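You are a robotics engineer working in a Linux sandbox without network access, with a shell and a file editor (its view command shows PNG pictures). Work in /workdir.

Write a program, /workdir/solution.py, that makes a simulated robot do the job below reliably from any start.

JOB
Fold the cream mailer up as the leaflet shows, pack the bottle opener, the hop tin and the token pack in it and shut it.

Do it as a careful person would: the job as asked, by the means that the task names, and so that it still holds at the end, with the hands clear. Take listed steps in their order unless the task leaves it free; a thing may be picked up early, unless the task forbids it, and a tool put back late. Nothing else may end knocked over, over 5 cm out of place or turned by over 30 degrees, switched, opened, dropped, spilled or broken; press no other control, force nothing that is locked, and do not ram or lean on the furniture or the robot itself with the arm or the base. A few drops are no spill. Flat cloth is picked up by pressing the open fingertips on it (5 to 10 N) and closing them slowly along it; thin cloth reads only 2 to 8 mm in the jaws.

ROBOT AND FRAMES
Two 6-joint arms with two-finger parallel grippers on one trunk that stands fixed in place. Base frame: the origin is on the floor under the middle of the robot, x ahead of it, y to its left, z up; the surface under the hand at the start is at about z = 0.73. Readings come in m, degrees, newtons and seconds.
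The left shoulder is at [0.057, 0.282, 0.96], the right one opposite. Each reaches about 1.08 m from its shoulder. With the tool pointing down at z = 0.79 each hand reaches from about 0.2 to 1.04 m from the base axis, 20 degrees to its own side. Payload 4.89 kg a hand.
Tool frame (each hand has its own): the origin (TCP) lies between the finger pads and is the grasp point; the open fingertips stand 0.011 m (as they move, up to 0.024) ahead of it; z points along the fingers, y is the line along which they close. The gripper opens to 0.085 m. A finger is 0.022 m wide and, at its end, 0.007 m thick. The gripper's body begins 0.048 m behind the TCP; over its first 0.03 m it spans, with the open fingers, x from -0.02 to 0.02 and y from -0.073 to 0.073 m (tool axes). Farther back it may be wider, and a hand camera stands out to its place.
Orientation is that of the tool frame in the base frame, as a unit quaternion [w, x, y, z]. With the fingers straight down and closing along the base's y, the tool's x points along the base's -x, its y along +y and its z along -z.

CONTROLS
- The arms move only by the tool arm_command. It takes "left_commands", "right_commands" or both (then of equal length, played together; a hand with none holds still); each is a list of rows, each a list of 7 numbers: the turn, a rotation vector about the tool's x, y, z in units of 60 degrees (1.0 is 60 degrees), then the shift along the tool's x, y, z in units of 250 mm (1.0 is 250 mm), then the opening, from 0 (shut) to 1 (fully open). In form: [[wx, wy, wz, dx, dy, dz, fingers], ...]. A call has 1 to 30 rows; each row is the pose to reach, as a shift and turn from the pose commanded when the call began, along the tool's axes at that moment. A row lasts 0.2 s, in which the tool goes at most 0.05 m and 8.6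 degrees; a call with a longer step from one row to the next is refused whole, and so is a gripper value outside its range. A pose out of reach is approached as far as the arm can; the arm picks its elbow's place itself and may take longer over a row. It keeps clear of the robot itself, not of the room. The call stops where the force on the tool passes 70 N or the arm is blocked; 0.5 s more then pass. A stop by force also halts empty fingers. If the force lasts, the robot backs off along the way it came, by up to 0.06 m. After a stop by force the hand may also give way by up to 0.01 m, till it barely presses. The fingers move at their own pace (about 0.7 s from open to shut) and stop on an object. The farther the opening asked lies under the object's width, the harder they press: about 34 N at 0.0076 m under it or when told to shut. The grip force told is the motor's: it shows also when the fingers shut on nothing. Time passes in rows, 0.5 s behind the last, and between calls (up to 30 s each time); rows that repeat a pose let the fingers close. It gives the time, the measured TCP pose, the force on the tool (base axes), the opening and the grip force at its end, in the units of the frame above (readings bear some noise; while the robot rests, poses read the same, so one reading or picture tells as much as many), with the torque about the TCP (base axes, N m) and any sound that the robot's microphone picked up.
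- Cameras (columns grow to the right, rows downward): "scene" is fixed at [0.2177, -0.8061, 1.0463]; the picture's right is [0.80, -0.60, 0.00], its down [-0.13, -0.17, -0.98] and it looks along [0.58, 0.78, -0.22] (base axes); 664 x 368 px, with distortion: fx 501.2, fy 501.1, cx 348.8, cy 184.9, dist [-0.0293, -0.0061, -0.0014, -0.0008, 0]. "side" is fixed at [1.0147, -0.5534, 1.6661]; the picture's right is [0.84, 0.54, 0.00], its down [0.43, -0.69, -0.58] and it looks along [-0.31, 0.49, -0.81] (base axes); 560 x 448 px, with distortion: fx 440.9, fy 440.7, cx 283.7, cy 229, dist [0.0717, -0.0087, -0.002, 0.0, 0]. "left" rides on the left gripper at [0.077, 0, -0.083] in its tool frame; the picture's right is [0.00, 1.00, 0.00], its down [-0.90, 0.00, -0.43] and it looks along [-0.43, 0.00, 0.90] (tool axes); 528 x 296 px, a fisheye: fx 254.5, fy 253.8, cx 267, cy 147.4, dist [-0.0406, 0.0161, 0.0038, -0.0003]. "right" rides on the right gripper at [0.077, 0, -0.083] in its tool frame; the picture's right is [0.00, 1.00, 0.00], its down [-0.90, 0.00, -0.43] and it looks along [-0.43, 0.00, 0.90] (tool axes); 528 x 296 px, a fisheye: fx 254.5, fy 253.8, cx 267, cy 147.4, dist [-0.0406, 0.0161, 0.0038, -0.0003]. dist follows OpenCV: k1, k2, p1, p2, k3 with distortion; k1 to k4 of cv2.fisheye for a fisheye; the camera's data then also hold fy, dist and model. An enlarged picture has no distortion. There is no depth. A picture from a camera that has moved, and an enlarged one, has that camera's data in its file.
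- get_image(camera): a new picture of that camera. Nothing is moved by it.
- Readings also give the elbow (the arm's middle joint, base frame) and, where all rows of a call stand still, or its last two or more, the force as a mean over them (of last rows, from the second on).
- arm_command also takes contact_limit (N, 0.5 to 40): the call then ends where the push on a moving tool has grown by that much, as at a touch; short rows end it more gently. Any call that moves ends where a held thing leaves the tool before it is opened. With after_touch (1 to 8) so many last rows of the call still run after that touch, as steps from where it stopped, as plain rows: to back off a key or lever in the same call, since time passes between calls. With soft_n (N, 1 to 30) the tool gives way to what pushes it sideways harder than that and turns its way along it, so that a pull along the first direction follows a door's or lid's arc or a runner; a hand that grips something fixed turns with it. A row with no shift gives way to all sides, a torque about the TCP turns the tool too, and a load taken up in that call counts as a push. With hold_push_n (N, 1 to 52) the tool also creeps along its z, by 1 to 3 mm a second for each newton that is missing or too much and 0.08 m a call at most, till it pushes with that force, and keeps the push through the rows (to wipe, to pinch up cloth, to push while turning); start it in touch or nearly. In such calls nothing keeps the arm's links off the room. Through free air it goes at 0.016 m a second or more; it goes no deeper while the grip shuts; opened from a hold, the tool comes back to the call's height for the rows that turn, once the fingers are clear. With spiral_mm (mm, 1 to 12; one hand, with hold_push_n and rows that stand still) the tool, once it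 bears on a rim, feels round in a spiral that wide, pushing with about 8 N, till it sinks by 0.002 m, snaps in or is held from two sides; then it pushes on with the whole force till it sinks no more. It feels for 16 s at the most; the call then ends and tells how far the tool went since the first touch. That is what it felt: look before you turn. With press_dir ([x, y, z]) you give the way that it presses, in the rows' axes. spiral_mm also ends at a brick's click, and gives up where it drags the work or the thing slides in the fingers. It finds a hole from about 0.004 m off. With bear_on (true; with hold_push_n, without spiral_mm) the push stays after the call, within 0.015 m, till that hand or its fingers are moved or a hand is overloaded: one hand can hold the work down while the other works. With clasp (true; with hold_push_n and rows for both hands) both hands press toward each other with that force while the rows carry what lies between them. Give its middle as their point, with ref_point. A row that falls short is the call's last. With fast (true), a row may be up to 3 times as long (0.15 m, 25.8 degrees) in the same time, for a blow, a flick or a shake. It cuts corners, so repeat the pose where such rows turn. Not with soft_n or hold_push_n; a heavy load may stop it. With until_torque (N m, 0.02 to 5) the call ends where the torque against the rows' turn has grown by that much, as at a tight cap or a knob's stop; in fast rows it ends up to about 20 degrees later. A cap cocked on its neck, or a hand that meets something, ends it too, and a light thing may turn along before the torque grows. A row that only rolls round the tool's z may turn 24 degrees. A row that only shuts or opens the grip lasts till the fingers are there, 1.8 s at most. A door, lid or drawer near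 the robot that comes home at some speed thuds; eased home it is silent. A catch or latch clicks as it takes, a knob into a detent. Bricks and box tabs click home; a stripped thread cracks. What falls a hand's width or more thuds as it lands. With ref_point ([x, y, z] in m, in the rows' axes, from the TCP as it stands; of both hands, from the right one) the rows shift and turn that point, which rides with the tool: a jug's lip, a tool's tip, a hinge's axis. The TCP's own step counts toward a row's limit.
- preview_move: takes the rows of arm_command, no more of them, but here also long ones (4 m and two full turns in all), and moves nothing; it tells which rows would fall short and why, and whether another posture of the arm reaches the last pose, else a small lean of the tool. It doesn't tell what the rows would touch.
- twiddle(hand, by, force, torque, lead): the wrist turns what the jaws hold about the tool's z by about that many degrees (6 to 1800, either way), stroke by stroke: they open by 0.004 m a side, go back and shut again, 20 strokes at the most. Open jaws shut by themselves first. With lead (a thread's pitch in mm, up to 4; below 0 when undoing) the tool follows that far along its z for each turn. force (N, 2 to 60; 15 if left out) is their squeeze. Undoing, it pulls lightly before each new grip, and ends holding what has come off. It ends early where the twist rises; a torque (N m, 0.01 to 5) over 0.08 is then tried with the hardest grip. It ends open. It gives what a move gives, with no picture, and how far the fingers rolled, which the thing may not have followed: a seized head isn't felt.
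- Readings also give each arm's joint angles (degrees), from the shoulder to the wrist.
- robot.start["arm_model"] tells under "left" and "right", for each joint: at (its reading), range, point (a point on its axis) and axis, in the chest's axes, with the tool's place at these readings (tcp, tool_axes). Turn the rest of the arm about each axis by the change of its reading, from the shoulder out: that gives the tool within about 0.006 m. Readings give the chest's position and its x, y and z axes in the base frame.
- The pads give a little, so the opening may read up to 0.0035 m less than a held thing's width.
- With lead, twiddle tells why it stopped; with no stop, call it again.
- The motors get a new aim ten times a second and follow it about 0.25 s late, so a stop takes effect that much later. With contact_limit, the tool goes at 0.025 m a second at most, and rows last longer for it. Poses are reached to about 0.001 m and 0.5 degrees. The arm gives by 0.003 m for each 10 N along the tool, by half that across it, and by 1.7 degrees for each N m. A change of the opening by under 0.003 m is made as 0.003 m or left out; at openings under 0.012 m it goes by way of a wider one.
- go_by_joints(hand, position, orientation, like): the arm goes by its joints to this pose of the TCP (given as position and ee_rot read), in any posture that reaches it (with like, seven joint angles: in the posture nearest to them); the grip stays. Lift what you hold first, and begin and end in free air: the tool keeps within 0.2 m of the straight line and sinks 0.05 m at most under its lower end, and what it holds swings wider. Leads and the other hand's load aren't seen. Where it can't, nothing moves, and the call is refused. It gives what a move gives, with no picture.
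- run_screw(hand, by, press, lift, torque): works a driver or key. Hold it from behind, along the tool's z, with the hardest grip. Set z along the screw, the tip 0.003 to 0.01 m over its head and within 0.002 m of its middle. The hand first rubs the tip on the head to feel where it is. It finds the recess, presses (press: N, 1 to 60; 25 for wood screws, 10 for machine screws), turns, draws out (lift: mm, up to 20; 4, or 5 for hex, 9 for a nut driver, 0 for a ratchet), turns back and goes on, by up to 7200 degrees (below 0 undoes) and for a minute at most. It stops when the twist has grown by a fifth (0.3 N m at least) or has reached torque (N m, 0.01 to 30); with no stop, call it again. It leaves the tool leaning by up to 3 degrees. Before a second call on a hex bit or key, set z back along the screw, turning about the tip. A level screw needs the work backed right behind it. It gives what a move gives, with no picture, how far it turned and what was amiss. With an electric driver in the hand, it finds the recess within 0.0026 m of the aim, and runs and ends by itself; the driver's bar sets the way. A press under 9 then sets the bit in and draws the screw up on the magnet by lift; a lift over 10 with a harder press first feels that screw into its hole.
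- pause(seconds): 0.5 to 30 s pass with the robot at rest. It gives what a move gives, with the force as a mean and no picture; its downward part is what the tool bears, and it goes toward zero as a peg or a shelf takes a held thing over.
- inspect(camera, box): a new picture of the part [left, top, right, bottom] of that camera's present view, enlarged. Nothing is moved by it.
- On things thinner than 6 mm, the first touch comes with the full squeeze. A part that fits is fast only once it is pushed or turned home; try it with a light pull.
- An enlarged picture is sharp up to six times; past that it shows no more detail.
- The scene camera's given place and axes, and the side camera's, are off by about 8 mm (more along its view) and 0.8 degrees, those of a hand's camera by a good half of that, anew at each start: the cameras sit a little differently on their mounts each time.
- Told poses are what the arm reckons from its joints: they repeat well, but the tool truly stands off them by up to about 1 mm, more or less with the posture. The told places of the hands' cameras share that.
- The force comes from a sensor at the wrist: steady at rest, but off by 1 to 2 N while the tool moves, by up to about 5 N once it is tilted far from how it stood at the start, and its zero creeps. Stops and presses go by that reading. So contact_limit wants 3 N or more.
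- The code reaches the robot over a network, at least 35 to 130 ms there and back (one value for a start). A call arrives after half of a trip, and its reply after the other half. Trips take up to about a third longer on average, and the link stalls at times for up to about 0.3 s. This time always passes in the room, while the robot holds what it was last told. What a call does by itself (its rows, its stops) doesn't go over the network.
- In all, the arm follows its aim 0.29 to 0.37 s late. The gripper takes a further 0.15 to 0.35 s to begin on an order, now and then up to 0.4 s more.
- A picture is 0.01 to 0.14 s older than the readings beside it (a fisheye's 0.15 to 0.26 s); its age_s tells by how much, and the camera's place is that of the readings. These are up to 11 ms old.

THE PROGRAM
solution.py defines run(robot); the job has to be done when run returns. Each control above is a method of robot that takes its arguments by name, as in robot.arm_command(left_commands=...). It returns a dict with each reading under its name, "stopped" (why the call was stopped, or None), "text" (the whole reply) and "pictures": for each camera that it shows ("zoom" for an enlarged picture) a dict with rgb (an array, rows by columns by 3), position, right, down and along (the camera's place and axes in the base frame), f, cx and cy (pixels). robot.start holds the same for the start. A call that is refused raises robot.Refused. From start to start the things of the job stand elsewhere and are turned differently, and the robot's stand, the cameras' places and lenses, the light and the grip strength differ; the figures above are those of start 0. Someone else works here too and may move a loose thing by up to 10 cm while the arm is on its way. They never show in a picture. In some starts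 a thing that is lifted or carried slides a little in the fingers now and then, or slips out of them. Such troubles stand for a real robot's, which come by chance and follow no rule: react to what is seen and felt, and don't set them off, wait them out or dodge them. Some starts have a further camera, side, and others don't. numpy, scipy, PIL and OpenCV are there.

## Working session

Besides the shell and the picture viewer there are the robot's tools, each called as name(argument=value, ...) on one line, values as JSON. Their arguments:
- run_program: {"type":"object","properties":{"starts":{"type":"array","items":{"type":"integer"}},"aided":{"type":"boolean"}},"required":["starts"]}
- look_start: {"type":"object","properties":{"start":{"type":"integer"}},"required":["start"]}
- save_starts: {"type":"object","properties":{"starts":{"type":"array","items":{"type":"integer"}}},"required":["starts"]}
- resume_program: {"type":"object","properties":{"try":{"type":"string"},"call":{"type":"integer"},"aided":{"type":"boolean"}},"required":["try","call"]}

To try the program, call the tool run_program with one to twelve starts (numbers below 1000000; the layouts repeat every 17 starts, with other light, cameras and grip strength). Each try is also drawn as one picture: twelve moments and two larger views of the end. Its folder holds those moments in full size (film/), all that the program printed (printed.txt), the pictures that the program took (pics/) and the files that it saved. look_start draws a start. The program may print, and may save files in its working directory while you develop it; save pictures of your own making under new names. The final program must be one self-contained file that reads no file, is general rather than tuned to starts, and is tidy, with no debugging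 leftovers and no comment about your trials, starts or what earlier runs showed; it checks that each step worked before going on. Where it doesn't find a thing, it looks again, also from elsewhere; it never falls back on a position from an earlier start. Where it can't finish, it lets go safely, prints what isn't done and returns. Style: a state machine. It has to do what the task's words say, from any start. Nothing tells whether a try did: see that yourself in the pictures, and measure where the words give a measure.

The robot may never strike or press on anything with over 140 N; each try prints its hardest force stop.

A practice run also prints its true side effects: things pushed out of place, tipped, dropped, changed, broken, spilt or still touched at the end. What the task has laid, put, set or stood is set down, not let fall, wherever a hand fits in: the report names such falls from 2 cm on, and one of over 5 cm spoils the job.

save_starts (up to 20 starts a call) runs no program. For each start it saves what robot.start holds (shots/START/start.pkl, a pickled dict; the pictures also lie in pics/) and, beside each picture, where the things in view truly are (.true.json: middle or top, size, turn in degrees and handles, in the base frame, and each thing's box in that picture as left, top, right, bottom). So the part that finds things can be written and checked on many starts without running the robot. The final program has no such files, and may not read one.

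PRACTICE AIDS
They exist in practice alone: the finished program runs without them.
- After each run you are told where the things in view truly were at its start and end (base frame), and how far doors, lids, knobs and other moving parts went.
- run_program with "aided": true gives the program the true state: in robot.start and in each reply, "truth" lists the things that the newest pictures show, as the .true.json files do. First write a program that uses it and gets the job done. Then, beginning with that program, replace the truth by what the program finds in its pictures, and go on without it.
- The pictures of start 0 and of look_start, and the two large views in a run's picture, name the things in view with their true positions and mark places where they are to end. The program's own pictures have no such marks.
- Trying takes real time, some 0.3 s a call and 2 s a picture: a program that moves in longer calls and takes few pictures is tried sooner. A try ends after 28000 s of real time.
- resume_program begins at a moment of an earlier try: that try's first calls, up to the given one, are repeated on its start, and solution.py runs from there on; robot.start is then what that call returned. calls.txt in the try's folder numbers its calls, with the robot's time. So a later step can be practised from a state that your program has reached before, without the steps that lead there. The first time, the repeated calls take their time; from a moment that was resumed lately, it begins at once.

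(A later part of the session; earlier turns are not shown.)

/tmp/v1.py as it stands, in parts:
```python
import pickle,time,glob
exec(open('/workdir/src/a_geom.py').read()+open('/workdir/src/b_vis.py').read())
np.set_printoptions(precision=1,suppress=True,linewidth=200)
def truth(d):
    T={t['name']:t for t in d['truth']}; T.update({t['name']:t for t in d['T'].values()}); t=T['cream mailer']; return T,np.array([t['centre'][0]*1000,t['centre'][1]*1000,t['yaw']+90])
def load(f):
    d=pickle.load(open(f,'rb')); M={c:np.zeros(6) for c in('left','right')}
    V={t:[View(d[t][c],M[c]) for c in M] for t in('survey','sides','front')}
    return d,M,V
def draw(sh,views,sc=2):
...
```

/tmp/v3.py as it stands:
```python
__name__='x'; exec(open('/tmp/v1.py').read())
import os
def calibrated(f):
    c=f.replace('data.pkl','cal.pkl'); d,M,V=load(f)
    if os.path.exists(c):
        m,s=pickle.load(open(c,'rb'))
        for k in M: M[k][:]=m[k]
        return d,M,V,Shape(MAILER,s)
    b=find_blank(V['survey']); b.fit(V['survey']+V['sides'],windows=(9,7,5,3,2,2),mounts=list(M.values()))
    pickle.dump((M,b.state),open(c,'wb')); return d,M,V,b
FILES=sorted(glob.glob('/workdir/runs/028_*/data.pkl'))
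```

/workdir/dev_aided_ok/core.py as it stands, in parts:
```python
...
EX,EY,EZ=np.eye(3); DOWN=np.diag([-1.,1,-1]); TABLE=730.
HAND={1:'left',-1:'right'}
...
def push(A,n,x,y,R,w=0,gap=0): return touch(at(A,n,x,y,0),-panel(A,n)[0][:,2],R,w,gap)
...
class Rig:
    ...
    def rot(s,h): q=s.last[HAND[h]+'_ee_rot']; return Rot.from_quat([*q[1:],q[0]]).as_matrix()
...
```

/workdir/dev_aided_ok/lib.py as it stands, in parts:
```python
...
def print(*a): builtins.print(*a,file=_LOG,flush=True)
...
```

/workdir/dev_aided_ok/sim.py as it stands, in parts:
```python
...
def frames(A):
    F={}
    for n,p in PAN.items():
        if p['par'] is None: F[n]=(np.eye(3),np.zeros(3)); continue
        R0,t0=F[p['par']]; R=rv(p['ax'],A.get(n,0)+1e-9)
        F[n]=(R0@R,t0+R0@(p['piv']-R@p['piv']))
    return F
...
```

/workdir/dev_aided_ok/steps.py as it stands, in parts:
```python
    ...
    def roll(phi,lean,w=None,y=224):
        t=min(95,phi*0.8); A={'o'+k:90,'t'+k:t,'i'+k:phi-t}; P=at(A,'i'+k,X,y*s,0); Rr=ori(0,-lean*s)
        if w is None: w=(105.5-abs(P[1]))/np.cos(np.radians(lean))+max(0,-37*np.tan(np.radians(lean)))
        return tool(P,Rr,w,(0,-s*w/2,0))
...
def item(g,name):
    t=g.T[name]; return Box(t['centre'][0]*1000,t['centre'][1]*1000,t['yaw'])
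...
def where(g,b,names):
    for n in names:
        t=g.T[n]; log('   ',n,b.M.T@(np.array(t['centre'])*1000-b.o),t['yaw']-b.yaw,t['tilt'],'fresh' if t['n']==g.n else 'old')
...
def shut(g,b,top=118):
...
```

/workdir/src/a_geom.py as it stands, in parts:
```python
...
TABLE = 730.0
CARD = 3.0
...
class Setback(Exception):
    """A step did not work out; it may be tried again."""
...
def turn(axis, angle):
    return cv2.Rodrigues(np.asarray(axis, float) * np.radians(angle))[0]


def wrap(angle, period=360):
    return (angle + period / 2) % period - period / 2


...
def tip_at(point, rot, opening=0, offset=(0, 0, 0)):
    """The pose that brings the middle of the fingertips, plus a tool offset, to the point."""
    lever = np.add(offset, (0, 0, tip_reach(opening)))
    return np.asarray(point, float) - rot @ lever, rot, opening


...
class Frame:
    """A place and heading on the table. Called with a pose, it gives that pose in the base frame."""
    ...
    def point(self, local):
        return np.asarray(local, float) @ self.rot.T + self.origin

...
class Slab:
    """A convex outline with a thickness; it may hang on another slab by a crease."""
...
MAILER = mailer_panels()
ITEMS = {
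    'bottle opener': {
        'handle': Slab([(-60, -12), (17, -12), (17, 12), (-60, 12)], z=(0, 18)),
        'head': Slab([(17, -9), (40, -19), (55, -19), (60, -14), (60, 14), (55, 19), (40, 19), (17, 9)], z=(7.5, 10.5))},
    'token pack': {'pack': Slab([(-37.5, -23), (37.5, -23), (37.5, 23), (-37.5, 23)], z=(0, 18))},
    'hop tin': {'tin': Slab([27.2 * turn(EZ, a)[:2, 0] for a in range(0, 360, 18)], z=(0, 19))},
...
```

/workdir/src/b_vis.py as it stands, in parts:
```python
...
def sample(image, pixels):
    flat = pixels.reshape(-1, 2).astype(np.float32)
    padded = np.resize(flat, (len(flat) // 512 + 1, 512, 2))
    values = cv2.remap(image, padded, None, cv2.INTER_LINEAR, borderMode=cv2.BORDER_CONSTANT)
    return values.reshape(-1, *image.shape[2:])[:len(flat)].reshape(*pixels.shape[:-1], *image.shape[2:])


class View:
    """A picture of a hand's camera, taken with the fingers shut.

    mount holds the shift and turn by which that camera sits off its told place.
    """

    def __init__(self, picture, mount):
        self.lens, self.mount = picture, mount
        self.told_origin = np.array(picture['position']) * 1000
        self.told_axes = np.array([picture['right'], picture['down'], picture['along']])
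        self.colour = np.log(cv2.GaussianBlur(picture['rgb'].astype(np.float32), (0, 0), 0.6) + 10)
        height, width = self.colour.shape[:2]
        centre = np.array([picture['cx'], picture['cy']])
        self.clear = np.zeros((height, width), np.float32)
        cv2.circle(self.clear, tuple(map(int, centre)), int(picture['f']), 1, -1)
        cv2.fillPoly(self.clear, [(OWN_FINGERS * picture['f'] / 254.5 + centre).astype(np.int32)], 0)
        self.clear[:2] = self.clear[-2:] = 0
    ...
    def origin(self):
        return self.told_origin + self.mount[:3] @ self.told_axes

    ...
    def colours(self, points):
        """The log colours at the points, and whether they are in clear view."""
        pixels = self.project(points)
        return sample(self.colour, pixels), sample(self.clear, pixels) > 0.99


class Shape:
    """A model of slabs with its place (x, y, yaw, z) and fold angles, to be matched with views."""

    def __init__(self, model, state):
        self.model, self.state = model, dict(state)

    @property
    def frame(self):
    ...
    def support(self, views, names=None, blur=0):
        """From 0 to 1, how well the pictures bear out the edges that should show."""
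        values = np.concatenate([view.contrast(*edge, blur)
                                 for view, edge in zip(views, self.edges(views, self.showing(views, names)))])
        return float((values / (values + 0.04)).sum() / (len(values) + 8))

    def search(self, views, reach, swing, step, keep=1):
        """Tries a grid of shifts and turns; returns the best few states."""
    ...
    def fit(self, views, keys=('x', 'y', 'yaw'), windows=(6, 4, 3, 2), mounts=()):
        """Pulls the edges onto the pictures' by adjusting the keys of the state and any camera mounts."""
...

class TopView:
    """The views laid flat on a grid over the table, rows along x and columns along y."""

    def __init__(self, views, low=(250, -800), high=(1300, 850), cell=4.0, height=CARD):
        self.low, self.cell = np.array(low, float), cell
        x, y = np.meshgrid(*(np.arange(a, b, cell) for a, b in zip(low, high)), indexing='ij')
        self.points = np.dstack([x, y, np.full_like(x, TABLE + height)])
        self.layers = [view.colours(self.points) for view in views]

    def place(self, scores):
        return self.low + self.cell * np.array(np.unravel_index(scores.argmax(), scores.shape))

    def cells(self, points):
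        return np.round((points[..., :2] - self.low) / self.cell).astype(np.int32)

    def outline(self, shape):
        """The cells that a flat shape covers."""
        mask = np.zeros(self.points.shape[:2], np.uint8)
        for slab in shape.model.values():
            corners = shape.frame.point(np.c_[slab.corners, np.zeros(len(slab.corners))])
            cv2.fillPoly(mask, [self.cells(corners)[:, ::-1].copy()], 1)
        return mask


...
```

```bash
cd /workdir && python3 - <<'E'
s=open('src/b_vis.py').read()
s=s.replace('''class View:
    """A picture of a hand's camera, taken with the fingers shut.

    mount holds the shift and turn by which that camera sits off its told place.
    """

    def __init__(self, picture, mount):
        self.lens, self.mount = picture, mount
''','''class Camera:
    """What is learnt about a hand's camera: how it sits off its told place, and how it shows the table."""

    def __init__(self):
        self.mount = np.zeros(6)
        self.table = None


class View:
    """A picture of a hand's camera, taken with the fingers shut."""

    def __init__(self, picture, camera):
        self.lens, self.camera, self.mount = picture, camera, camera.mount
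''')
s=s.replace('''        return sample(self.colour, pixels), sample(self.clear, pixels) > 0.99
''','''        return sample(self.colour, pixels), sample(self.clear, pixels) > 0.99

    def learn_table_colour(self):
        """Takes the warmer half of what lies in the middle of the reach for the table."""
        x, y = np.meshgrid(np.arange(560, 900, 10.0), np.arange(-450, 560, 10.0))
        colours, clear = self.colours(np.dstack([x, y, np.full_like(x, TABLE)]))
        colours = colours[clear]
        warmth = colours[:, 0] - colours[:, 2]
        self.camera.table = np.median(colours[warmth > np.percentile(warmth, 45)], 0)
''')
s=s[:s.index('class TopView:')]+'''class Grid:
    """Square cells over the table, rows along x and columns along y."""

    def __init__(self, low=(250, -800), high=(1150, 850), cell=5.0):
        self.low, self.cell = np.array(low, float), cell
        self.x, self.y = np.meshgrid(*(np.arange(a, b, cell) for a, b in zip(low, high)), indexing='ij')

    def tints(self, view, height):
        """Red, green and blue against the table's colour at that height, and which cells the view shows."""
        colours, clear = view.colours(np.dstack([self.x, self.y, np.full_like(self.x, TABLE + height)]))
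        return np.moveaxis(colours - view.camera.table, -1, 0), clear

    def evidence(self, views, height, measure):
        """A measure of the tints, held between -1 and 1 and averaged over the views."""
        total, count = 0.0, 1e-3
        for view in views:
            tints, clear = self.tints(view, height)
            total, count = total + np.clip(measure(*tints), -1, 1) * clear, count + clear
        return (total / count).astype(np.float32)

    def covered(self, slabs, frames):
        """The cells under the slabs in any of the frames."""
        mask = np.zeros(self.x.shape, np.uint8)
        for frame in frames:
            for slab in slabs:
                corners = (slab.corners @ frame.rot[:2, :2].T + frame.origin[:2] - self.low) / self.cell
                cv2.fillPoly(mask, [np.round(corners[:, ::-1] * 8).astype(np.int32)], 1, shift=3)
        return mask > 0

    def distance(self, mask):
        """From each cell to the nearest cell of the mask."""
        return cv2.distanceTransform((~mask).astype(np.uint8), cv2.DIST_L2, 5).clip(0, 1e3) * self.cell

    def match(self, evidence, model, yaws, allowed=True):
        """Where and how turned a model has most evidence inside its outline and least around it."""
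        size = np.ceil(max(np.hypot(*slab.corners.T).max() for slab in model.values()) / self.cell + 6) * self.cell
        patch = Grid((-size, -size), (size + 1, size + 1), self.cell)
        best = (-np.inf, None)
        for yaw in yaws:
            inside = patch.covered(model.values(), [Frame(0, 0, yaw)])
            around = ~inside & (patch.distance(inside) <= 4 * self.cell)
            scores = sum(weight * cv2.filter2D(evidence, -1, (mask / mask.sum()).astype(np.float32),
                                               borderType=cv2.BORDER_CONSTANT)
                         for mask, weight in ((inside, 0.5), (around, -0.5)))
            scores = np.where(allowed, scores, -1)
            k = np.unravel_index(scores.argmax(), scores.shape)
            if scores[k] > best[0]:
                best = (float(scores[k]), {'x': self.x[k], 'y': self.y[k], 'yaw': float(yaw)})
        return best


def like_table(red, green, blue):
    return 1 - np.sqrt(((blue - red) / 0.2) ** 2 + ((green - (red + blue) / 2) / 0.08) ** 2
                       + ((red + green + blue) / 2.1) ** 2)


def like_card(red, green, blue):
    return (blue - red) / 0.12 - 1.4


def like_pack(red, green, blue):
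    return (red - green - 0.35) / 0.25


def like_tin(red, green, blue):
    return (green - (red + blue) / 2 - 0.25) / 0.15


def like_opener(red, green, blue):
    dull = np.minimum((blue - red - 0.17) / 0.12, (0.22 - np.abs(green - (red + blue) / 2)) / 0.06)
    return np.minimum(dull, (0.2 - green) / 0.2)


LOOKS_LIKE = {'bottle opener': like_opener, 'token pack': like_pack, 'hop tin': like_tin}
SYMMETRY = {'bottle opener': 360, 'token pack': 180, 'hop tin': 18}


def find_blank(views):
    grid = Grid(cell=6.0)
    _, state = grid.match(grid.evidence(views, CARD, like_card), MAILER, range(0, 360, 4))
    blank = Shape(MAILER, state)
    blank.state = blank.search(views, 9, 3, 3)[0]
    return blank.fit(views)


def find_item(name, views, grid, allowed=True, floor=0.0):
    """The item's shape, or None where the allowed cells do not show it."""
    model = ITEMS[name]
    evidence = grid.evidence(views, floor + 16, LOOKS_LIKE[name])
    score, state = grid.match(evidence, model, range(0, SYMMETRY[name], 10), allowed)
    if score < 0.25:
        return None
    keys = ('x', 'y') if name == 'hop tin' else ('x', 'y', 'yaw')
    shapes = [Shape(model, dict(state, z=floor, yaw=state['yaw'] + flip)) for flip in range(0, SYMMETRY[name], 180)]
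    for shape in shapes:
        shape.state = shape.search(views, 9, 8 * ('yaw' in keys), 3)[0]
        shape.fit(views, keys, (4, 3, 2))
    shape = max(shapes, key=lambda shape: shape.support(views))
    shape.score = score  # dev
    return shape


class Table:
    """The table as the views show it: its near edge, its top, and what stands on it beside the job's things."""

    def __init__(self, views, blank):
        self.grid = grid = Grid()
        card = grid.distance(grid.covered(MAILER.values(), [blank.frame])) < 15
        xs, ys = grid.x[:, 0], grid.y[0]
        layers = [(view, like_table(*tints), clear) for view in views for tints, clear in [grid.tints(view, 0)]]
        rises = np.zeros(len(xs))
        for view, likeness, clear in layers:
            seen = clear & ~card & (np.abs(grid.y - blank.frame.y) < 450) & (grid.x < view.origin[0] + 10)
            values = np.clip(likeness, -0.5, 0.7)
            for k in (1, 2, 3, 4, 5):
                rises[5:-5] += ((np.roll(values, -k, 0) - np.roll(values, k, 0))
                                * np.roll(seen, -k, 0) * np.roll(seen, k, 0)).sum(1)[5:-5]
        self.edge = float(xs[np.where(xs < blank.frame.x, rises, 0).argmax()])
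        rows = (grid.x > self.edge + 20) & (grid.x < self.edge + 350)
        bare = np.where(card, 1, grid.evidence(views, 0, like_table) > 0.2)
        gaps = ys[(bare * rows).sum(0) < 0.4 * rows.sum(0)]
        self.right = max(gaps[gaps < blank.frame.y - 200], default=ys[0])
        self.left = min(gaps[gaps > blank.frame.y + 200], default=ys[-1])
        self.top = (grid.x > self.edge) & (grid.x < self.edge + 600) & (grid.y > self.right) & (grid.y < self.left)
        strange = np.all([(likeness < -0.4) | ~clear for _, likeness, clear in layers], 0)
        strange &= ~card & (grid.distance(~self.top) > 20)
        _, labels, stats, _ = cv2.connectedComponentsWithStats(strange.astype(np.uint8))
        large = strange & (stats[labels, cv2.CC_STAT_AREA] * grid.cell ** 2 > 7000)
        self.obstacles = grid.distance(grid.distance(large) > 50) > 50
'''
open('src/b_vis.py','w').write(s)
s=open('/tmp/v1.py').read()
s=s.replace("""    d=pickle.load(open(f,'rb')); M={c:np.zeros(6) for c in('left','right')}
    V={t:[View(d[t][c],M[c]) for c in M] for t in('survey','sides','front')}
""","""    d=pickle.load(open(f,'rb')); C={c:Camera() for c in('left','right')}; M={c:C[c].mount for c in C}
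    V={t:[View(d[t][c],C[c]) for c in M] for t in('survey','sides','front')}
    for v in V['survey']: v.learn_table_colour()
""")
open('/tmp/v1.py','w').write(s)
E
cat > /tmp/v4.py <<'E'
exec(open('/tmp/v3.py').read())
out=[]
for f in FILES:
    d,M,V,b=calibrated(f); views=V['survey']+V['sides']; T,tr=truth(d); t0=time.time(); tb=Table(views,b); g=tb.grid; t1=time.time()
    txt=[]
    im=np.clip(128+100*np.dstack([g.evidence(views,16,m) for m in(like_opener,like_tin,like_pack)]),0,255).astype(np.uint8)
    im[~tb.top]//=2; im[tb.obstacles]=im[tb.obstacles]//2+100
    for n in ITEMS:
        it=find_item(n,views,g,tb.top&~tb.obstacles); t=T[n]
        txt.append('%s %.2f %.2f'%(np.array([it.state['x']-t['centre'][0]*1000,it.state['y']-t['centre'][1]*1000,wrap(it.state['yaw']-t['yaw'],SYMMETRY[n])]),it.score,it.support(views)) if it else 'None')
    print(f[22:30],tb.edge,tb.right,tb.left,*txt,'%.1f %.1f'%(t1-t0,time.time()-t1))
    out.append(im[::-1,::-1])
cv2.imwrite('/workdir/m.png',np.vstack([np.hstack(out[i:i+4]) for i in range(0,8,4)]))
E
python3 /tmp/v4.py
```

```text
t0/data. 500.0 -635.0 570.0 [ 182.3 -714.3   40.7] 0.62 0.31 [-3.1  0.9 -1. ] 0.78 0.65 [ 1.1 -1.8  5. ] 0.76 0.66 0.1 0.6
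t10/data 350.0 -710.0 610.0 [ 258.5 -820.6 -164. ] 0.42 0.28 [-2.   0.3 -0.6] 0.77 0.69 [ 1.7 -0.3 -1. ] 0.58 0.63 0.0 0.6
t12/data 395.0 -640.0 570.0 [-1.1 -1.1 -0.1] 0.43 0.68 [-2.   1.6 -0.8] 0.80 0.72 [-0.3 -0.8 -3. ] 0.62 0.63 0.0 0.6
t2/data. 550.0 -540.0 675.0 [-1.5 -3.4 -0.2] 0.53 0.62 [-4.9 -0.5  3.9] 0.49 0.60 [-0.7 -0.1  8. ] 0.70 0.67 0.0 0.6
t3/data. 395.0 -545.0 690.0 [ 346.3 -259.7  103.5] 0.37 0.33 [-3.3 -0.5 -0.8] 0.77 0.67 [-0.4 -2.3  5. ] 0.75 0.63 0.0 0.6
t4/data. 550.0 -485.0 725.0 [ 292.1 -902.3  120.4] 0.42 0.34 [-6.1  1.4  0.8] 0.78 0.65 [-0.1 -0.8  7. ] 0.72 0.68 0.0 0.5
t8/data. 395.0 -710.0 570.0 [-1.  -2.5  0.4] 0.42 0.72 [-0.7  0.4  0.5] 0.50 0.69 [-0.6  0.5 -1. ] 0.76 0.67 0.0 0.5
t9/data. 350.0 -585.0 625.0 [ 389.2 -874.3  -86.2] 0.48 0.28 [-1.5  0.7 -2.1] 0.48 0.65 [ 0.1 -1.9 -7. ] 0.76 0.64 0.0 0.5
```

View /workdir/m.png

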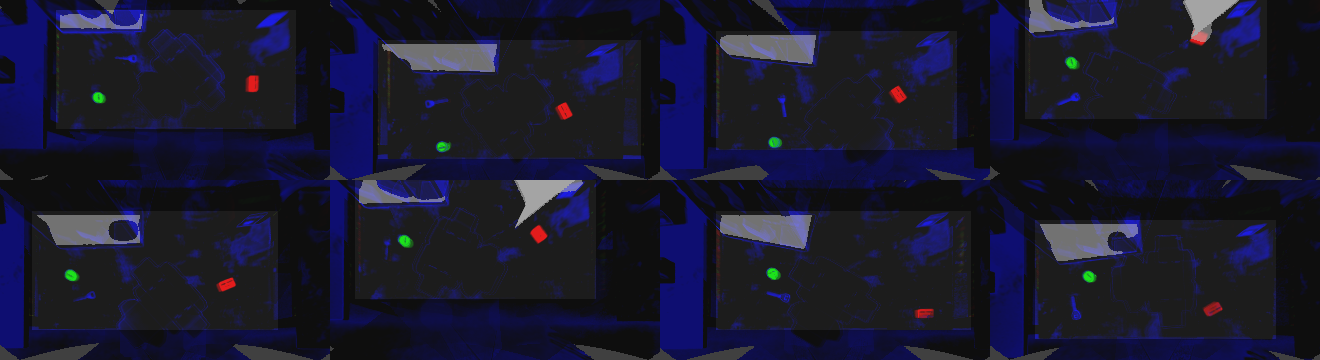

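```bash
cd /workdir && cat > /tmp/v5.py <<'E'
exec(open('/tmp/v3.py').read())
np.set_printoptions(precision=2,suppress=True,linewidth=220)
out=[]
for f in FILES:
    d,M,V,b=calibrated(f); T,tr=truth(d); t=T['bottle opener']; F=Frame(t['centre'][0]*1000,t['centre'][1]*1000,t['yaw'])
    row=[];ims=[]
    for v in V['survey']+V['sides'][:1]+V['front'][:1]:
        x,y=np.meshgrid(np.arange(-80,80,1.),np.arange(-35,35,1.)); c,ok=v.colours(F.point(np.dstack([x,y,np.where(x<17,18,10)]))); c=c-v.camera.table
        ims.append(np.clip(np.exp(c)*(150,105,70)*ok[...,None],0,255))
        for k in((x>-50)&(x<5)&(abs(y)<6),(x>25)&(x<55)&(abs(y)<12)):
            if ok[k].mean()>.8: m=c[k&ok].mean(0); row.append(np.array([m[1],m[2]-m[0],m[1]-(m[0]+m[2])/2]))
    print(*row); out.append(np.hstack(ims))
cv2.imwrite('/workdir/m.png',cv2.resize(np.vstack(out).astype(np.uint8)[...,::-1],None,fx=1.5,fy=1.5))
E
python3 /tmp/v5.py
```

```text
[-0.66  0.06 -0.07] [-0.58  0.21 -0.02] [-0.36  0.32 -0.03]
[-0.6   0.18 -0.1 ] [-0.37  0.27 -0.04] [-0.64  0.1  -0.1 ] [-0.51  0.21 -0.04] [-0.58  0.16 -0.1 ] [-0.41  0.26 -0.04]
[-0.45  0.26 -0.09] [-0.66  0.11 -0.1 ] [-0.6   0.22 -0.03] [-0.61  0.15 -0.1 ] [-0.44  0.23 -0.02]
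[-0.5   0.21 -0.09] [-0.28  0.3  -0.04] [-0.45  0.14 -0.07] [-0.42  0.29 -0.04] [-0.28  0.31 -0.09] [ 0.05  0.34 -0.04]
[-0.78  0.12 -0.1 ] [-0.46  0.28 -0.03] [-0.69  0.02 -0.05] [-0.84  0.11 -0.01] [-0.99  0.07 -0.1 ] [-0.85  0.22 -0.02]
[-0.56  0.08 -0.08] [-0.55  0.2  -0.02] [-0.52  0.06 -0.04] [-0.61  0.11 -0.02] [-0.62  0.15 -0.09] [-0.65  0.26 -0.03]
[-0.55  0.25 -0.09] [ 0.11  0.39 -0.03] [-0.63  0.16 -0.08] [-0.42  0.32 -0.03] [ 0.15  0.41 -0.03] [-0.79  0.2  -0.09] [-0.36  0.33 -0.02]
[-0.53  0.26 -0.08] [ 0.2   0.41 -0.03] [-0.54  0.13 -0.06] [-0.29  0.31 -0.04] [-0.56  0.25 -0.07] [ 0.25  0.43 -0.04]
```

View /workdir/m.png

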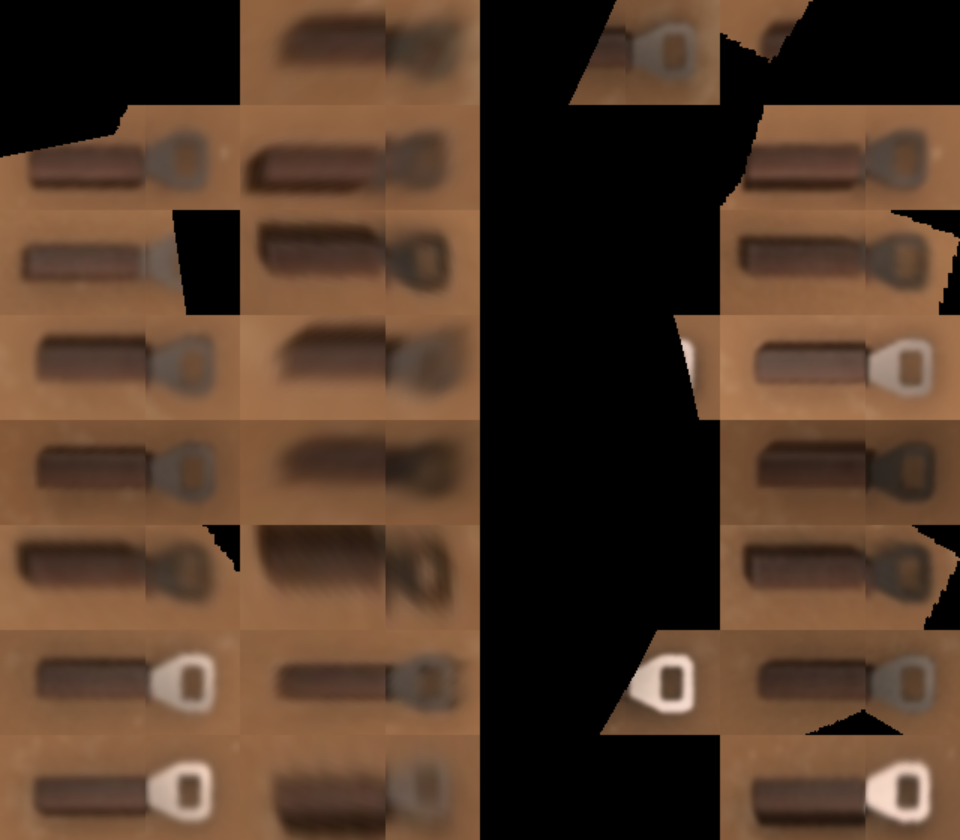

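```bash
cd /workdir && python3 - <<'E'
s=open('src/b_vis.py').read()
s=s.replace('''    dull = np.minimum((blue - red - 0.17) / 0.12, (0.22 - np.abs(green - (red + blue) / 2)) / 0.06)
    return np.minimum(dull, (0.2 - green) / 0.2)
''','''    return np.minimum(-green, 0) * 0.3 + np.maximum(-green, 0) * 1.6 * (np.abs(green - (red + blue) / 2) < 0.2)
''')
a=s.index('def find_item'); b=s.index('class Table')
s=s[:a]+'''def find_item(name, views, grid, allowed=True, floor=0.0):
    """The item's shape, or None where the allowed cells do not show it."""
    model = ITEMS[name]
    body = {key: slab for key, slab in model.items() if key != 'head'}
    evidence = grid.evidence(views, floor + 16, LOOKS_LIKE[name])
    keys = ('x', 'y') if name == 'hop tin' else ('x', 'y', 'yaw')
    for _ in range(3):
        score, state = grid.match(evidence, body, range(0, SYMMETRY[name], 10), allowed)
        if score < 0.12:
            return None
        shapes = [Shape(model, dict(state, z=floor))]
        if 'head' in model:
            x, y, _ = shapes[0].frame.point((-43, 0, 0))
            shapes.append(Shape(model, dict(x=x, y=y, z=floor, yaw=state['yaw'] + 180)))
        for shape in shapes:
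            shape.state = shape.search(views, 9, 8 * ('yaw' in keys), 3)[0]
            shape.fit(views, keys, (4, 3, 2))
        shape = max(shapes, key=lambda shape: shape.support(views))
        shape.score = score, [round(s.support(views), 2) for s in shapes]  # dev
        if shape.support(views) > 0.45:
            return shape
        allowed = allowed & (np.hypot(grid.x - state['x'], grid.y - state['y']) > 70)
    return None


'''+s[b:]
s=s.replace('''        bare = np.where(card, 1, grid.evidence(views, 0, like_table) > 0.2)
        gaps = ys[(bare * rows).sum(0) < 0.4 * rows.sum(0)]
''','''        bare = np.where(card, 1, grid.evidence(views, 0, like_table))[rows[:, 0]]
        gaps = ys[np.percentile(bare, 60, axis=0) < 0.35]
        self.profile = np.percentile(bare, 60, axis=0)  # dev
''')
open('src/b_vis.py','w').write(s)
s=open('/tmp/v4.py').read()
s=s.replace("'%s %.2f %.2f'","'%s %.2f %s'").replace("it.score,it.support(views))","*it.score)").replace("    out.append(im[::-1,::-1])","    cv2.polylines(im,[np.c_[np.arange(len(tb.profile)),tb.profile*60].astype(np.int32)],False,(0,255,255)); out.append(im[::-1,::-1])")
open('/tmp/v4.py','w').write(s)
E
python3 /tmp/v4.py
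```

```text
t0/data. 500.0 -635.0 570.0 [-2.3 -4.3  2.1] 0.29 [0.58, 0.42] [-3.1  0.9 -1. ] 0.78 [0.65] [ 1.1 -1.8  5. ] 0.76 [0.66] 0.1 0.5
t10/data 350.0 -710.0 575.0 [-1.8 -3.1  0.6] 0.32 [0.66, 0.38] [-2.   0.3 -0.6] 0.77 [0.69] [ 1.7 -0.3 -1. ] 0.58 [0.63] 0.0 0.5
t12/data 395.0 -635.0 570.0 [-1.1 -1.1 -0.1] 0.27 [0.4, 0.68] [-2.   1.6 -0.8] 0.80 [0.72] [-0.3 -0.8 -3. ] 0.62 [0.63] 0.0 0.5
t2/data. 550.0 -535.0 670.0 [-1.5 -3.4 -0.2] 0.33 [0.46, 0.62] [-4.9 -0.5  3.9] 0.49 [0.6] [-0.7 -0.1  8. ] 0.70 [0.67] 0.0 0.5
t3/data. 395.0 -540.0 675.0 [-0.5 -3.6  0.3] 0.24 [0.59, 0.38] [-3.3 -0.5 -0.8] 0.77 [0.67] [-0.4 -2.3  5. ] 0.75 [0.63] 0.0 0.5
t4/data. 550.0 -480.0 720.0 [-0.2 -6.2  2.2] 0.29 [0.71, 0.49] [-6.1  1.4  0.8] 0.78 [0.65] [-0.1 -0.8  7. ] 0.72 [0.68] 0.0 0.5
t8/data. 395.0 -635.0 570.0 [-1.  -2.5  0.4] 0.30 [0.47, 0.72] [-0.7  0.4  0.5] 0.50 [0.69] [-0.6  0.5 -1. ] 0.76 [0.67] 0.0 0.5
t9/data. 350.0 -580.0 620.0 [-0.3 -3.3 -1.2] 0.29 [0.66, 0.44] [-1.5  0.7 -2.1] 0.48 [0.65] [ 0.1 -1.9 -7. ] 0.76 [0.64] 0.0 0.5
```

View /workdir/m.png

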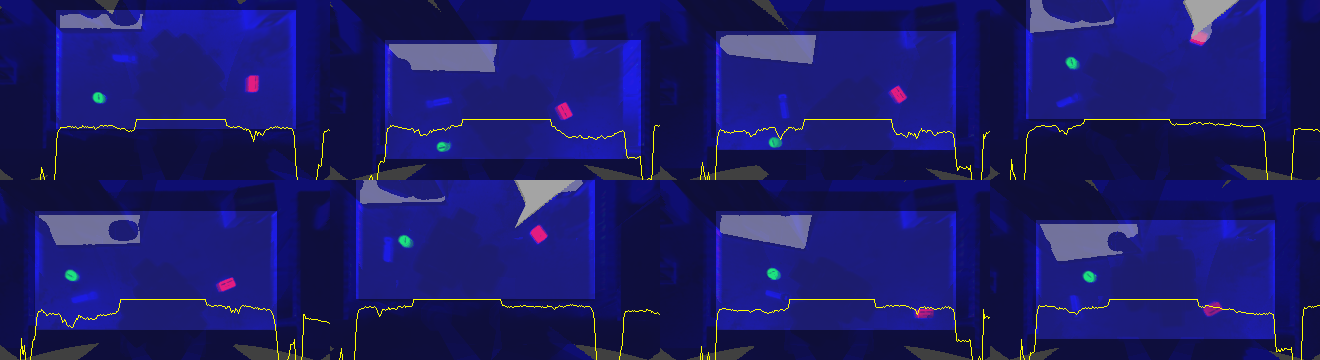

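```bash
cd /workdir && python3 - <<'E'
import pickle,numpy as np
d=pickle.load(open('shots/5/start.pkl','rb'))
print(d['arm_model']['left']['range'],d['arm_model']['left']['at'],d['arm_model']['right']['at']); print([k for k in d])
E
grep -h -B1 -A1 ">>" runs/024_start18/log.txt | head; grep -rh "stop:\|!!" runs/*/log.txt | sed 's/[0-9.]\+/N/g' | sort | uniq -c | sort -rn | head; ls runs/027_start18; head -c 1500 runs/027_start18/calls.txt; cat runs/027_start18/log.txt | head -70
```

```text
[[-170.0, 170.0], [-95.0, 112.0], [0.0, 0.0], [2.0, 164.0], [-66.0, 273.0], [-170.0, 170.0], [-175.0, 175.0]] [-3.04, -4.03, 0.0, 110.67, 106.64, 90.0, -3.09] [8.5, 11.44, 0.0, 92.87, 104.33, 90.01, 8.47]
['stopped', 'text', 'clock', 'left_position', 'left_ee_rot', 'left_contact_force', 'left_moment', 'left_opening', 'left_grasp_force', 'left_joint angles', 'left_elbow', 'right_position', 'right_ee_rot', 'right_contact_force', 'right_moment', 'right_opening', 'right_grasp_force', 'right_joint angles', 'right_elbow', 'chest position', 'chest axes', 'pictures', 'arm_model']
  !! heard click, click
  >> ['heard: click, click']
14 t160 press | B=86 oL=90 tL=81 iL=100 | c[589  61 732] y-1.0 t0 | L[ 0  0 14] R[1 2 0] o9.2/3.3
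--
  !! heard click, click
  >> ['heard: click, click']
37 t195 press | B=88 oR=90 tR=80 iR=100 | c[589  61 732] y-1.0 t0 | L[ 2 -2 -1] R[-3 -2 23] o3.0/9.2
      6   !! left hand out of reach, approached as far as the arm can row N (row N: the arm would meet the robot's body; short by N m and N degrees)
      4   stop: stopped in row N (left hand): the held thing left the tool; the commanded pose is now the measured one
      3   !! heard click, click
      2   stop: stopped in row N (right hand): the held thing left the tool; the commanded pose is now the measured one
      2   stop: stopped in row N (left hand): the force on the tool passed its limit at N N (the readings are from after the 
      1   !! right hand out of reach, approached as far as the arm can row N (row N: the arm would meet the robot's body; short by N m and N degrees)
      1   !! left hand out of reach, approached as far as the arm can row N (row N: the arm can't take that pose from this posture; short by N m and N degrees)
calls.txt
film
film.png
log.txt
pics
printed.txt
solution.py
z_001_a.png
z_012_in.png
z_021_shut.png
1 2.5 s arm_command
2 3.5 s arm_command
3 5.2 s arm_command
4 6.4 s arm_command
5 6.5 s get_image
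6 8.9 s arm_command
7 9.9 s arm_command
8 12.6 s arm_command
9 16.0 s arm_command
10 28.6 s pause
11 30.4 s arm_command
12 31.6 s arm_command
13 31.7 s get_image
14 35.4 s arm_command
15 36.6 s arm_command
16 38.3 s arm_command
17 39.9 s arm_command
18 41.4 s arm_command
19 42.8 s arm_command
20 46.6 s arm_command
21 47.7 s arm_command
22 51.5 s arm_command
23 53.2 s arm_command
24 55.0 s arm_command
25 56.0 s arm_command
26 59.3 s arm_command
27 61.6 s arm_command
28 63.8 s arm_command
29 78.4 s pause
30 80.2 s arm_command
31 82.7 s arm_command
32 82.8 s inspect
33 87.8 s arm_command
34 89.3 s arm_command
35 90.1 s arm_command
36 93.6 s arm_command
37 97.1 s pause
38 99.1 s arm_command
39 103.3 s arm_command
40 106.9 s pause
41 108.7 s arm_command
42 110.0 s arm_command
43 111.6 s arm_command
44 111.7 s inspect
45 115.0 s arm_command
46 118.5 s arm_command
47 120.2 s arm_command
48 121.0 s arm_command
49 124.5 s arm_command
50 128.1 s pause
51 129.9 s arm_command
52 134.2 s arm_command
53 137.7 s pause
54 139.7 s arm_command
55 139.7 s inspect
56 139.8 s get_image
57 142.3 s arm_command
58 144.3 s arm_command
59 145.7 s arm_command
60 146.8 s arm_command
61 148.0 s arm_command
62 150.6 s arm_command
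63 153.1 s arm_command
64 154.3 s arm_command
65 155.4 s arm_command
66 157.0 s arm_command
67 158.0 s arm_command
68 158.9 s arm_command
69 160.5 s arm_command
70 161.6 s arm_commanBox(600.0,61.0,-4.0)
3 t350 stop | F=89 B=89 lid=-1 flap=40 eFL=90 eBL=90 oL=90 tL=86 iL=93 wL=92 eBR=90 tR=81 wR=92 | c[598  61 731] y-3.0 t0 | L[4 1 2] R[0 0 0] o0.0/75.5
4 t352 over | B=89 lid=0 flap=40 wL=92 wR=92 | c[598  61 731] y-3.0 t0 | L[4 0 1] R[0 0 0] o0.0/75.5
5 t354 th32 | B=91 lid=32 flap=82 wL=92 wR=92 | c[598  61 731] y-3.0 t0 | L[4 0 1] R[-1 -1  4] o0.0/76.2
6 t355 th42 | B=91 lid=42 flap=90 wL=92 wR=92 | c[599  61 731] y-4.0 t0 | L[6 0 1] R[-2 -1  3] o0.0/59.9
7 t356 th48 | B=91 lid=47 flap=102 wL=92 wR=92 | c[600  61 731] y-4.0 t0 | L[6 0 2] R[-2  0  3] o0.0/54.4
8 t358 th53 | B=91 lid=51 flap=111 wL=92 wR=92 | c[600  61 731] y-4.0 t0 | L[5 0 2] R[-2  0  3] o0.0/48.1
9 t358 th58 | B=91 lid=55 flap=118 wL=92 wR=92 | c[600  61 731] y-4.0 t0 | L[6 0 2] R[-2  2  4] o0.0/44.4
10 t360 th63 | B=91 lid=60 flap=118 wL=92 wR=92 | c[600  61 731] y-4.0 t0 | L[6 0 2] R[-2  0  6] o0.0/44.8
11 t361 th68 | B=91 lid=66 flap=113 wL=92 wR=92 | c[600  61 731] y-4.0 t0 | L[6 0 2] R[-2  2  4] o0.0/50.3
13 t362 open | B=91 lid=66 flap=103 wL=92 wR=92 | c[599  61 731] y-3.0 t0 | L[4 1 2] R[4 1 4] o0.0/70.7
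14 t364 down | B=91 lid=88 flap=92 wL=92 wR=92 | c[597  62 731] y-3.0 t0 | L[4 1 1] R[-1  0  2] o0.0/70.3
15 t365 off | B=91 lid=88 flap=92 wL=92 wR=92 | c[597  62 731] y-3.0 t0 | L[3 1 1] R[ 0  0 -1] o0.0/69.9
16 t369 pressed | B=91 lid=90 flap=90 wL=92 wR=92 | c[597  62 731] y-3.0 t0 | L[3 1 1] R[0 0 2] o0.0/0.0
17 t370 pressed | B=91 lid=91 flap=88 wL=92 wR=92 | c[597  62 731] y-3.0 t0 | L[3 1 1] R[1 0 4] o0.0/0.0
19 t377 free | B=91 lid=91 flap=88 wL=92 eFR=90 iR=98 wR=92 | c[597  62 731] y-3.0 t0 | L[3 0 2] R[1 0 0] o0.0/0.0
20 t385 later | B=91 lid=91 flap=88 wL=92 wR=92 | c[597  62 731] y-3.0 t0 | L[3 0 2] R[1 0 1] o0.0/0.0
{'F': 89.2, 'B': 91.1, 'lid': 91.1, 'flap': 88.5, 'eFL': 89.5, 'eBL': 89.6, 'oL': 89.6, 'tL': 86.5, 'iL': 92.8, 'wL': 92.0, 'eFR': 89.5, 'eBR': 89.5, 'tR': 81.3, 'iR': 98.0, 'wR': 91.9}
```

```bash
cd /workdir && cat > src/c_rig.py <<'E'


# ---------------------------------------------------------------------------------------------
# The robot
# ---------------------------------------------------------------------------------------------

def rotation_vector(start, end):
    """The turn from one orientation to another, in degrees about the first one's axes."""
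    return np.degrees(Rotation.from_matrix(start.T @ end).as_rotvec())


class Rig:
    """The two arms, driven along poses in the base frame, and their cameras."""

    def __init__(self, robot):
        self.robot, self.reading = robot, robot.start
        self.cameras = {hand: Camera() for hand in HAND}
        self.aims = {hand: (self.position(hand), self.rotation(hand), min(85, self.gap(hand))) for hand in HAND}
        self.adrift = set(HAND)
        self.clicks = 0
        self.load = None

    def position(self, hand):
        return np.array(self.reading[HAND[hand] + '_position']) * 1000

    def rotation(self, hand):
        return Rotation.from_quat(np.roll(self.reading[HAND[hand] + '_ee_rot'], -1)).as_matrix()

    def force(self, hand):
        return np.array(self.reading[HAND[hand] + '_contact_force'], float)

    def gap(self, hand):
        return self.reading[HAND[hand] + '_opening'] * 1000

    def call(self, control, **arguments):
        try:
            reply = getattr(self.robot, control)(**arguments)
        except self.robot.Refused as refusal:
            raise Setback(f'{control} was refused: {refusal}')
        if 'left_position' in reply:
            self.reading = reply
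        self.clicks += str(reply.get('heard')).count('click')
        return reply

    def views(self, hands=HAND):
        return [View(self.call('get_image', camera=HAND[hand])['pictures'][HAND[hand]], self.cameras[hand])
                for hand in hands]

    def wait(self, seconds):
        self.call('pause', seconds=seconds)

    def rows(self, paths, step, swing):
        """Cuts the hands' paths into rows of one length that are short enough."""
        rows = {hand: [self.aims[hand]] for hand in paths}
        for k in range(max(map(len, paths.values()))):
            legs = {hand: (rows[hand][-1], path[min(k, len(path) - 1)]) for hand, path in paths.items()}
            count = int(np.ceil(max(max(np.linalg.norm(b[0] - a[0]) / step, 0.5,
                                        np.linalg.norm(rotation_vector(a[1], b[1])) / swing) for a, b in legs.values())))
            for hand, (a, b) in legs.items():
                rows[hand] += [(a[0] + (b[0] - a[0]) * part, a[1] @ turn(rotation_vector(a[1], b[1]), part), b[2])
                               for part in np.arange(1, count + 1) / count]
        return {hand: path[1:] for hand, path in rows.items()}

    def move(self, paths, step=48, swing=8.3, **options):
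        """Leads each hand through its poses. Tells whether a touch, where one is watched for, ended the move."""
        restarts = 0
        while all(paths.values()):
            rows = self.rows(paths, step, swing)
            commands = {}
            for hand, path in rows.items():
                place, rot, _ = self.aims[hand]
                commands[HAND[hand] + '_commands'] = [
                    np.r_[rotation_vector(rot, pose[1]) / 60, (pose[0] - place) @ rot / 250, pose[2] / 85].tolist()
                    for pose in path[:30]]
            reply = self.call('arm_command', **commands, **options)
            stop, short = reply['stopped'], 'out of reach' in reply['text']
            row = re.search(r'row (\d+)', stop or '')
            done = int(row.group(1)) if row else 30
            astray = bool(stop or short or 'hold_push_n' in options)
            for hand, path in rows.items():
                self.aims[hand] = path[:done][-1]
                if astray or hand in self.adrift:
                    self.aims[hand] = self.position(hand), self.rotation(hand), self.aims[hand][2]
            self.adrift = (self.adrift | set(HAND if stop else rows)) if astray else self.adrift - set(rows)
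            if short:
                raise Setback('a pose was out of reach')
            if stop and 'left the tool' in stop and self.load is None and restarts < 5:
                restarts, done = restarts + 1, done - 1
            elif stop and 'contact_limit' in options and 'left the tool' not in stop:
                return True
            elif stop:
                raise Setback(stop)
            paths = {hand: path[done:] for hand, path in rows.items()}
        return False

    def bear_down(self, hand, newtons):
        """Presses straight down where the hand is, and keeps the push."""
        pose = self.aims[hand]
        self.move({hand: [pose] * 2}, hold_push_n=newtons, bear_on=True, press_dir=(-pose[1][2]).tolist())
E
cat > src/d_plan.py <<'E'


# ---------------------------------------------------------------------------------------------
# Room on the table
# ---------------------------------------------------------------------------------------------

OVERHANG = 32
SIDE_ROOM = [Slab([(-50, -400), (65, -400), (65, 400), (-50, 400)])]
LID_ROOM = [Slab([(170, -280), (330, -280), (330, 0), (170, 0)])]


def route(start, goal, pivot=None):
    """Closely spaced frames from start to goal; with a pivot, the blank turns there about its middle."""
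    yaw = wrap(start.yaw)
    stops = [(start.x, start.y, yaw)]
    if pivot is not None:
        stops += [(*(pivot - 55 * turn(EZ, a)[:2, 0]), a) for a in np.linspace(yaw, 0, int(abs(yaw) / 6) + 2)]
    stops = np.array(stops + [(goal.x, goal.y, 0)])
    frames = [Frame(*stops[0])]
    for a, b in zip(stops, stops[1:]):
        count = int(np.abs((b - a) / (25, 25, 6.1)).max()) + 1
        frames += [Frame(*place) for place in np.linspace(a, b, count + 1)[1:]]
    return frames


def plan_route(table, start, items):
    """The way of the flat blank to the table's near edge that keeps clear of what stands about."""
    grid = table.grid
    near_obstacles = grid.distance(table.obstacles) < 25
    taken = [grid.covered(item.model.values(), [item.frame]) for item in items]
    plans = []
    for y in np.r_[start.y, np.arange(table.right + 360, table.left - 360, 20)]:
        goal = Frame(table.edge + 124.5 - OVERHANG, y, 0)
        pivots = [np.array([table.edge + inset, y]) for inset in (200, 225)]
        for pivot in [None] * int(abs(wrap(start.yaw)) < 20) + pivots:
            frames = route(start, goal, pivot)
            swept = grid.covered(MAILER.values(), frames[1:]) | grid.covered(SIDE_ROOM + LID_ROOM, [goal])
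            cost = (10 * (swept & near_obstacles).sum() + 25 * sum((swept & cells).any() for cells in taken)
                    + abs(y) * 0.4 + 1.5 * len(frames))
            plans.append((cost, frames))
    return min(plans, key=lambda plan: plan[0])[1]


def corner_finger(end, diagonal, roll, gap, z):
    """The shut fingers in the notch between an outer wall and an ear, at one end of the flat blank."""
    rot = aim(roll=roll)
    half = np.abs(rot[:2, :2]) @ (11, 7.5) + gap
    return tip_at((-end * diagonal * (63.5 + half[0]), end * (157 + half[1]), z), rot)


def plan_stroke(table, frames):
    """The notches in which two fingers can take the blank farthest along the frames.

    Returns the frames covered, the diagonal, the end of the blank that the left hand takes, and the roll.
    """
    strokes = []
    for diagonal in (1, -1):
        for end in (1, -1):
            count = 0
            for frame in frames:
                left, right = (frame.point(corner_finger(e, diagonal, 0, 0, 0)[0]) for e in (end, -end))
                if (left[1] - right[1] < 120 or min(left[0], right[0]) < table.edge + 5
                        or max(np.hypot(*left[:2]), np.hypot(*right[:2])) > 1000):
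                    break
                count += 1
            middle = (frames[0].yaw + frames[max(count - 1, 0)].yaw) / 2
            strokes.append((frames[:count], diagonal, end, 90 * round(middle / 90)))
    return max(strokes, key=lambda stroke: len(stroke[0]))


def parking_place(table, needed, item, others, hand, middle):
    """The nearest free spot for an item on its hand's side of the table."""
    grid = table.grid
    radius = max(np.hypot(*slab.corners.T).max() for slab in item.model.values())
    taken = needed | ~table.top
    for other in others:
        taken |= grid.distance(grid.covered(other.model.values(), [other.frame])) < 15
    room = np.minimum(grid.distance(taken), grid.distance(table.obstacles) - 45) - radius
    cost = np.hypot(grid.x - item.frame.x, grid.y - item.frame.y) + 50 * np.maximum(28 - room, 0)
    cost[((grid.y - middle) * hand < 0) | (np.hypot(grid.x, grid.y) > 950) | (room < 5)] = np.inf
    k = np.unravel_index(cost.argmin(), cost.shape)
    if np.isinf(cost[k]):
        raise Setback('no free spot on the table')
    return np.array([grid.x[k], grid.y[k]])
E
sed -i 's/gaps = ys\[np.percentile(bare, 60, axis=0) < 0.35\]/gaps = ys[np.percentile(bare, 60, axis=0) < 0.47]/' src/b_vis.py
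cat > /tmp/p1.py <<'E'
exec(open('/tmp/v3.py').read()); exec(open('/workdir/src/d_plan.py').read())
out=[]
for f in FILES:
    d,M,V,b=calibrated(f); views=V['survey']+V['sides']; tb=Table(views,b); g=tb.grid
    items={n:find_item(n,views,g,tb.top&~tb.obstacles) for n in ITEMS}; t0=time.time()
    fr=plan_route(tb,b.frame,items.values()); t1=time.time()-t0
    need=g.covered(MAILER.values(),fr)|g.covered(SIDE_ROOM+LID_ROOM,fr[-1:])
    im=np.zeros((*need.shape,3),np.uint8); im[tb.top]=80; im[tb.obstacles]=200; im[need]+=np.uint8([0,60,0]); im[g.covered(MAILER.values(),fr[:1])]+=np.uint8([50,0,0])
    txt=[];rest=fr
    while len(rest)>1:
        s=plan_stroke(tb,rest); txt.append((len(s[0]),*s[1:])); 
        if len(s[0])<2: break
        for F in s[0]:
            for e in(1,-1): p=F.point(corner_finger(e*s[2],s[1],s[3],0,0)[0]); im[int((p[0]-250)/5),int((p[1]+800)/5)]=(255,255,0) if e>0 else (0,255,255)
        rest=rest[len(s[0])-1:]
    for n,it in items.items():
        m=g.covered(it.model.values(),[it.frame]); im[m]=(0,0,255)
        if g.distance(need)[m].min()<15:
            p=parking_place(tb,need,it,[o for o in items.values() if o is not it],np.sign(it.frame.y-fr[-1].y),fr[-1].y); it.state.update(x=p[0],y=p[1]); im[g.covered(it.model.values(),[it.frame])]=(255,0,255)
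    print(f[22:30],tb.edge,tb.right,tb.left,round(fr[-1].y),round(fr[0].yaw),len(fr),txt,'%.1f'%t1); out.append(im[::-1,::-1])
cv2.imwrite('/workdir/m.png',np.vstack([np.hstack(out[i:i+4]) for i in range(0,8,4)]))
E
python3 /tmp/p1.py
```

```text
t0/data. 500.0 -630.0 570.0 -90 132 30 [(12, 1, -1, 90), (19, -1, 1, 0)] 0.3
t10/data 350.0 -635.0 570.0 -95 -53 16 [(16, 1, 1, 0)] 0.2
t12/data 395.0 -630.0 570.0 -90 -136 30 [(12, -1, -1, -90), (19, 1, 1, 0)] 0.4
t2/data. 550.0 -535.0 670.0 145 153 33 [(15, 1, -1, 90), (19, -1, 1, 0)] 0.4
t3/data. 395.0 -535.0 670.0 -35 132 30 [(12, 1, -1, 90), (19, -1, 1, 0)] 0.4
t4/data. 550.0 -480.0 720.0 240 -118 25 [(7, -1, -1, -90), (19, 1, 1, 0)] 0.3
t8/data. 395.0 -635.0 570.0 -95 149 33 [(15, 1, -1, 90), (19, -1, 1, 0)] 0.4
t9/data. 350.0 -580.0 620.0 -20 93 24 [(24, -1, 1, 90)] 0.3
```

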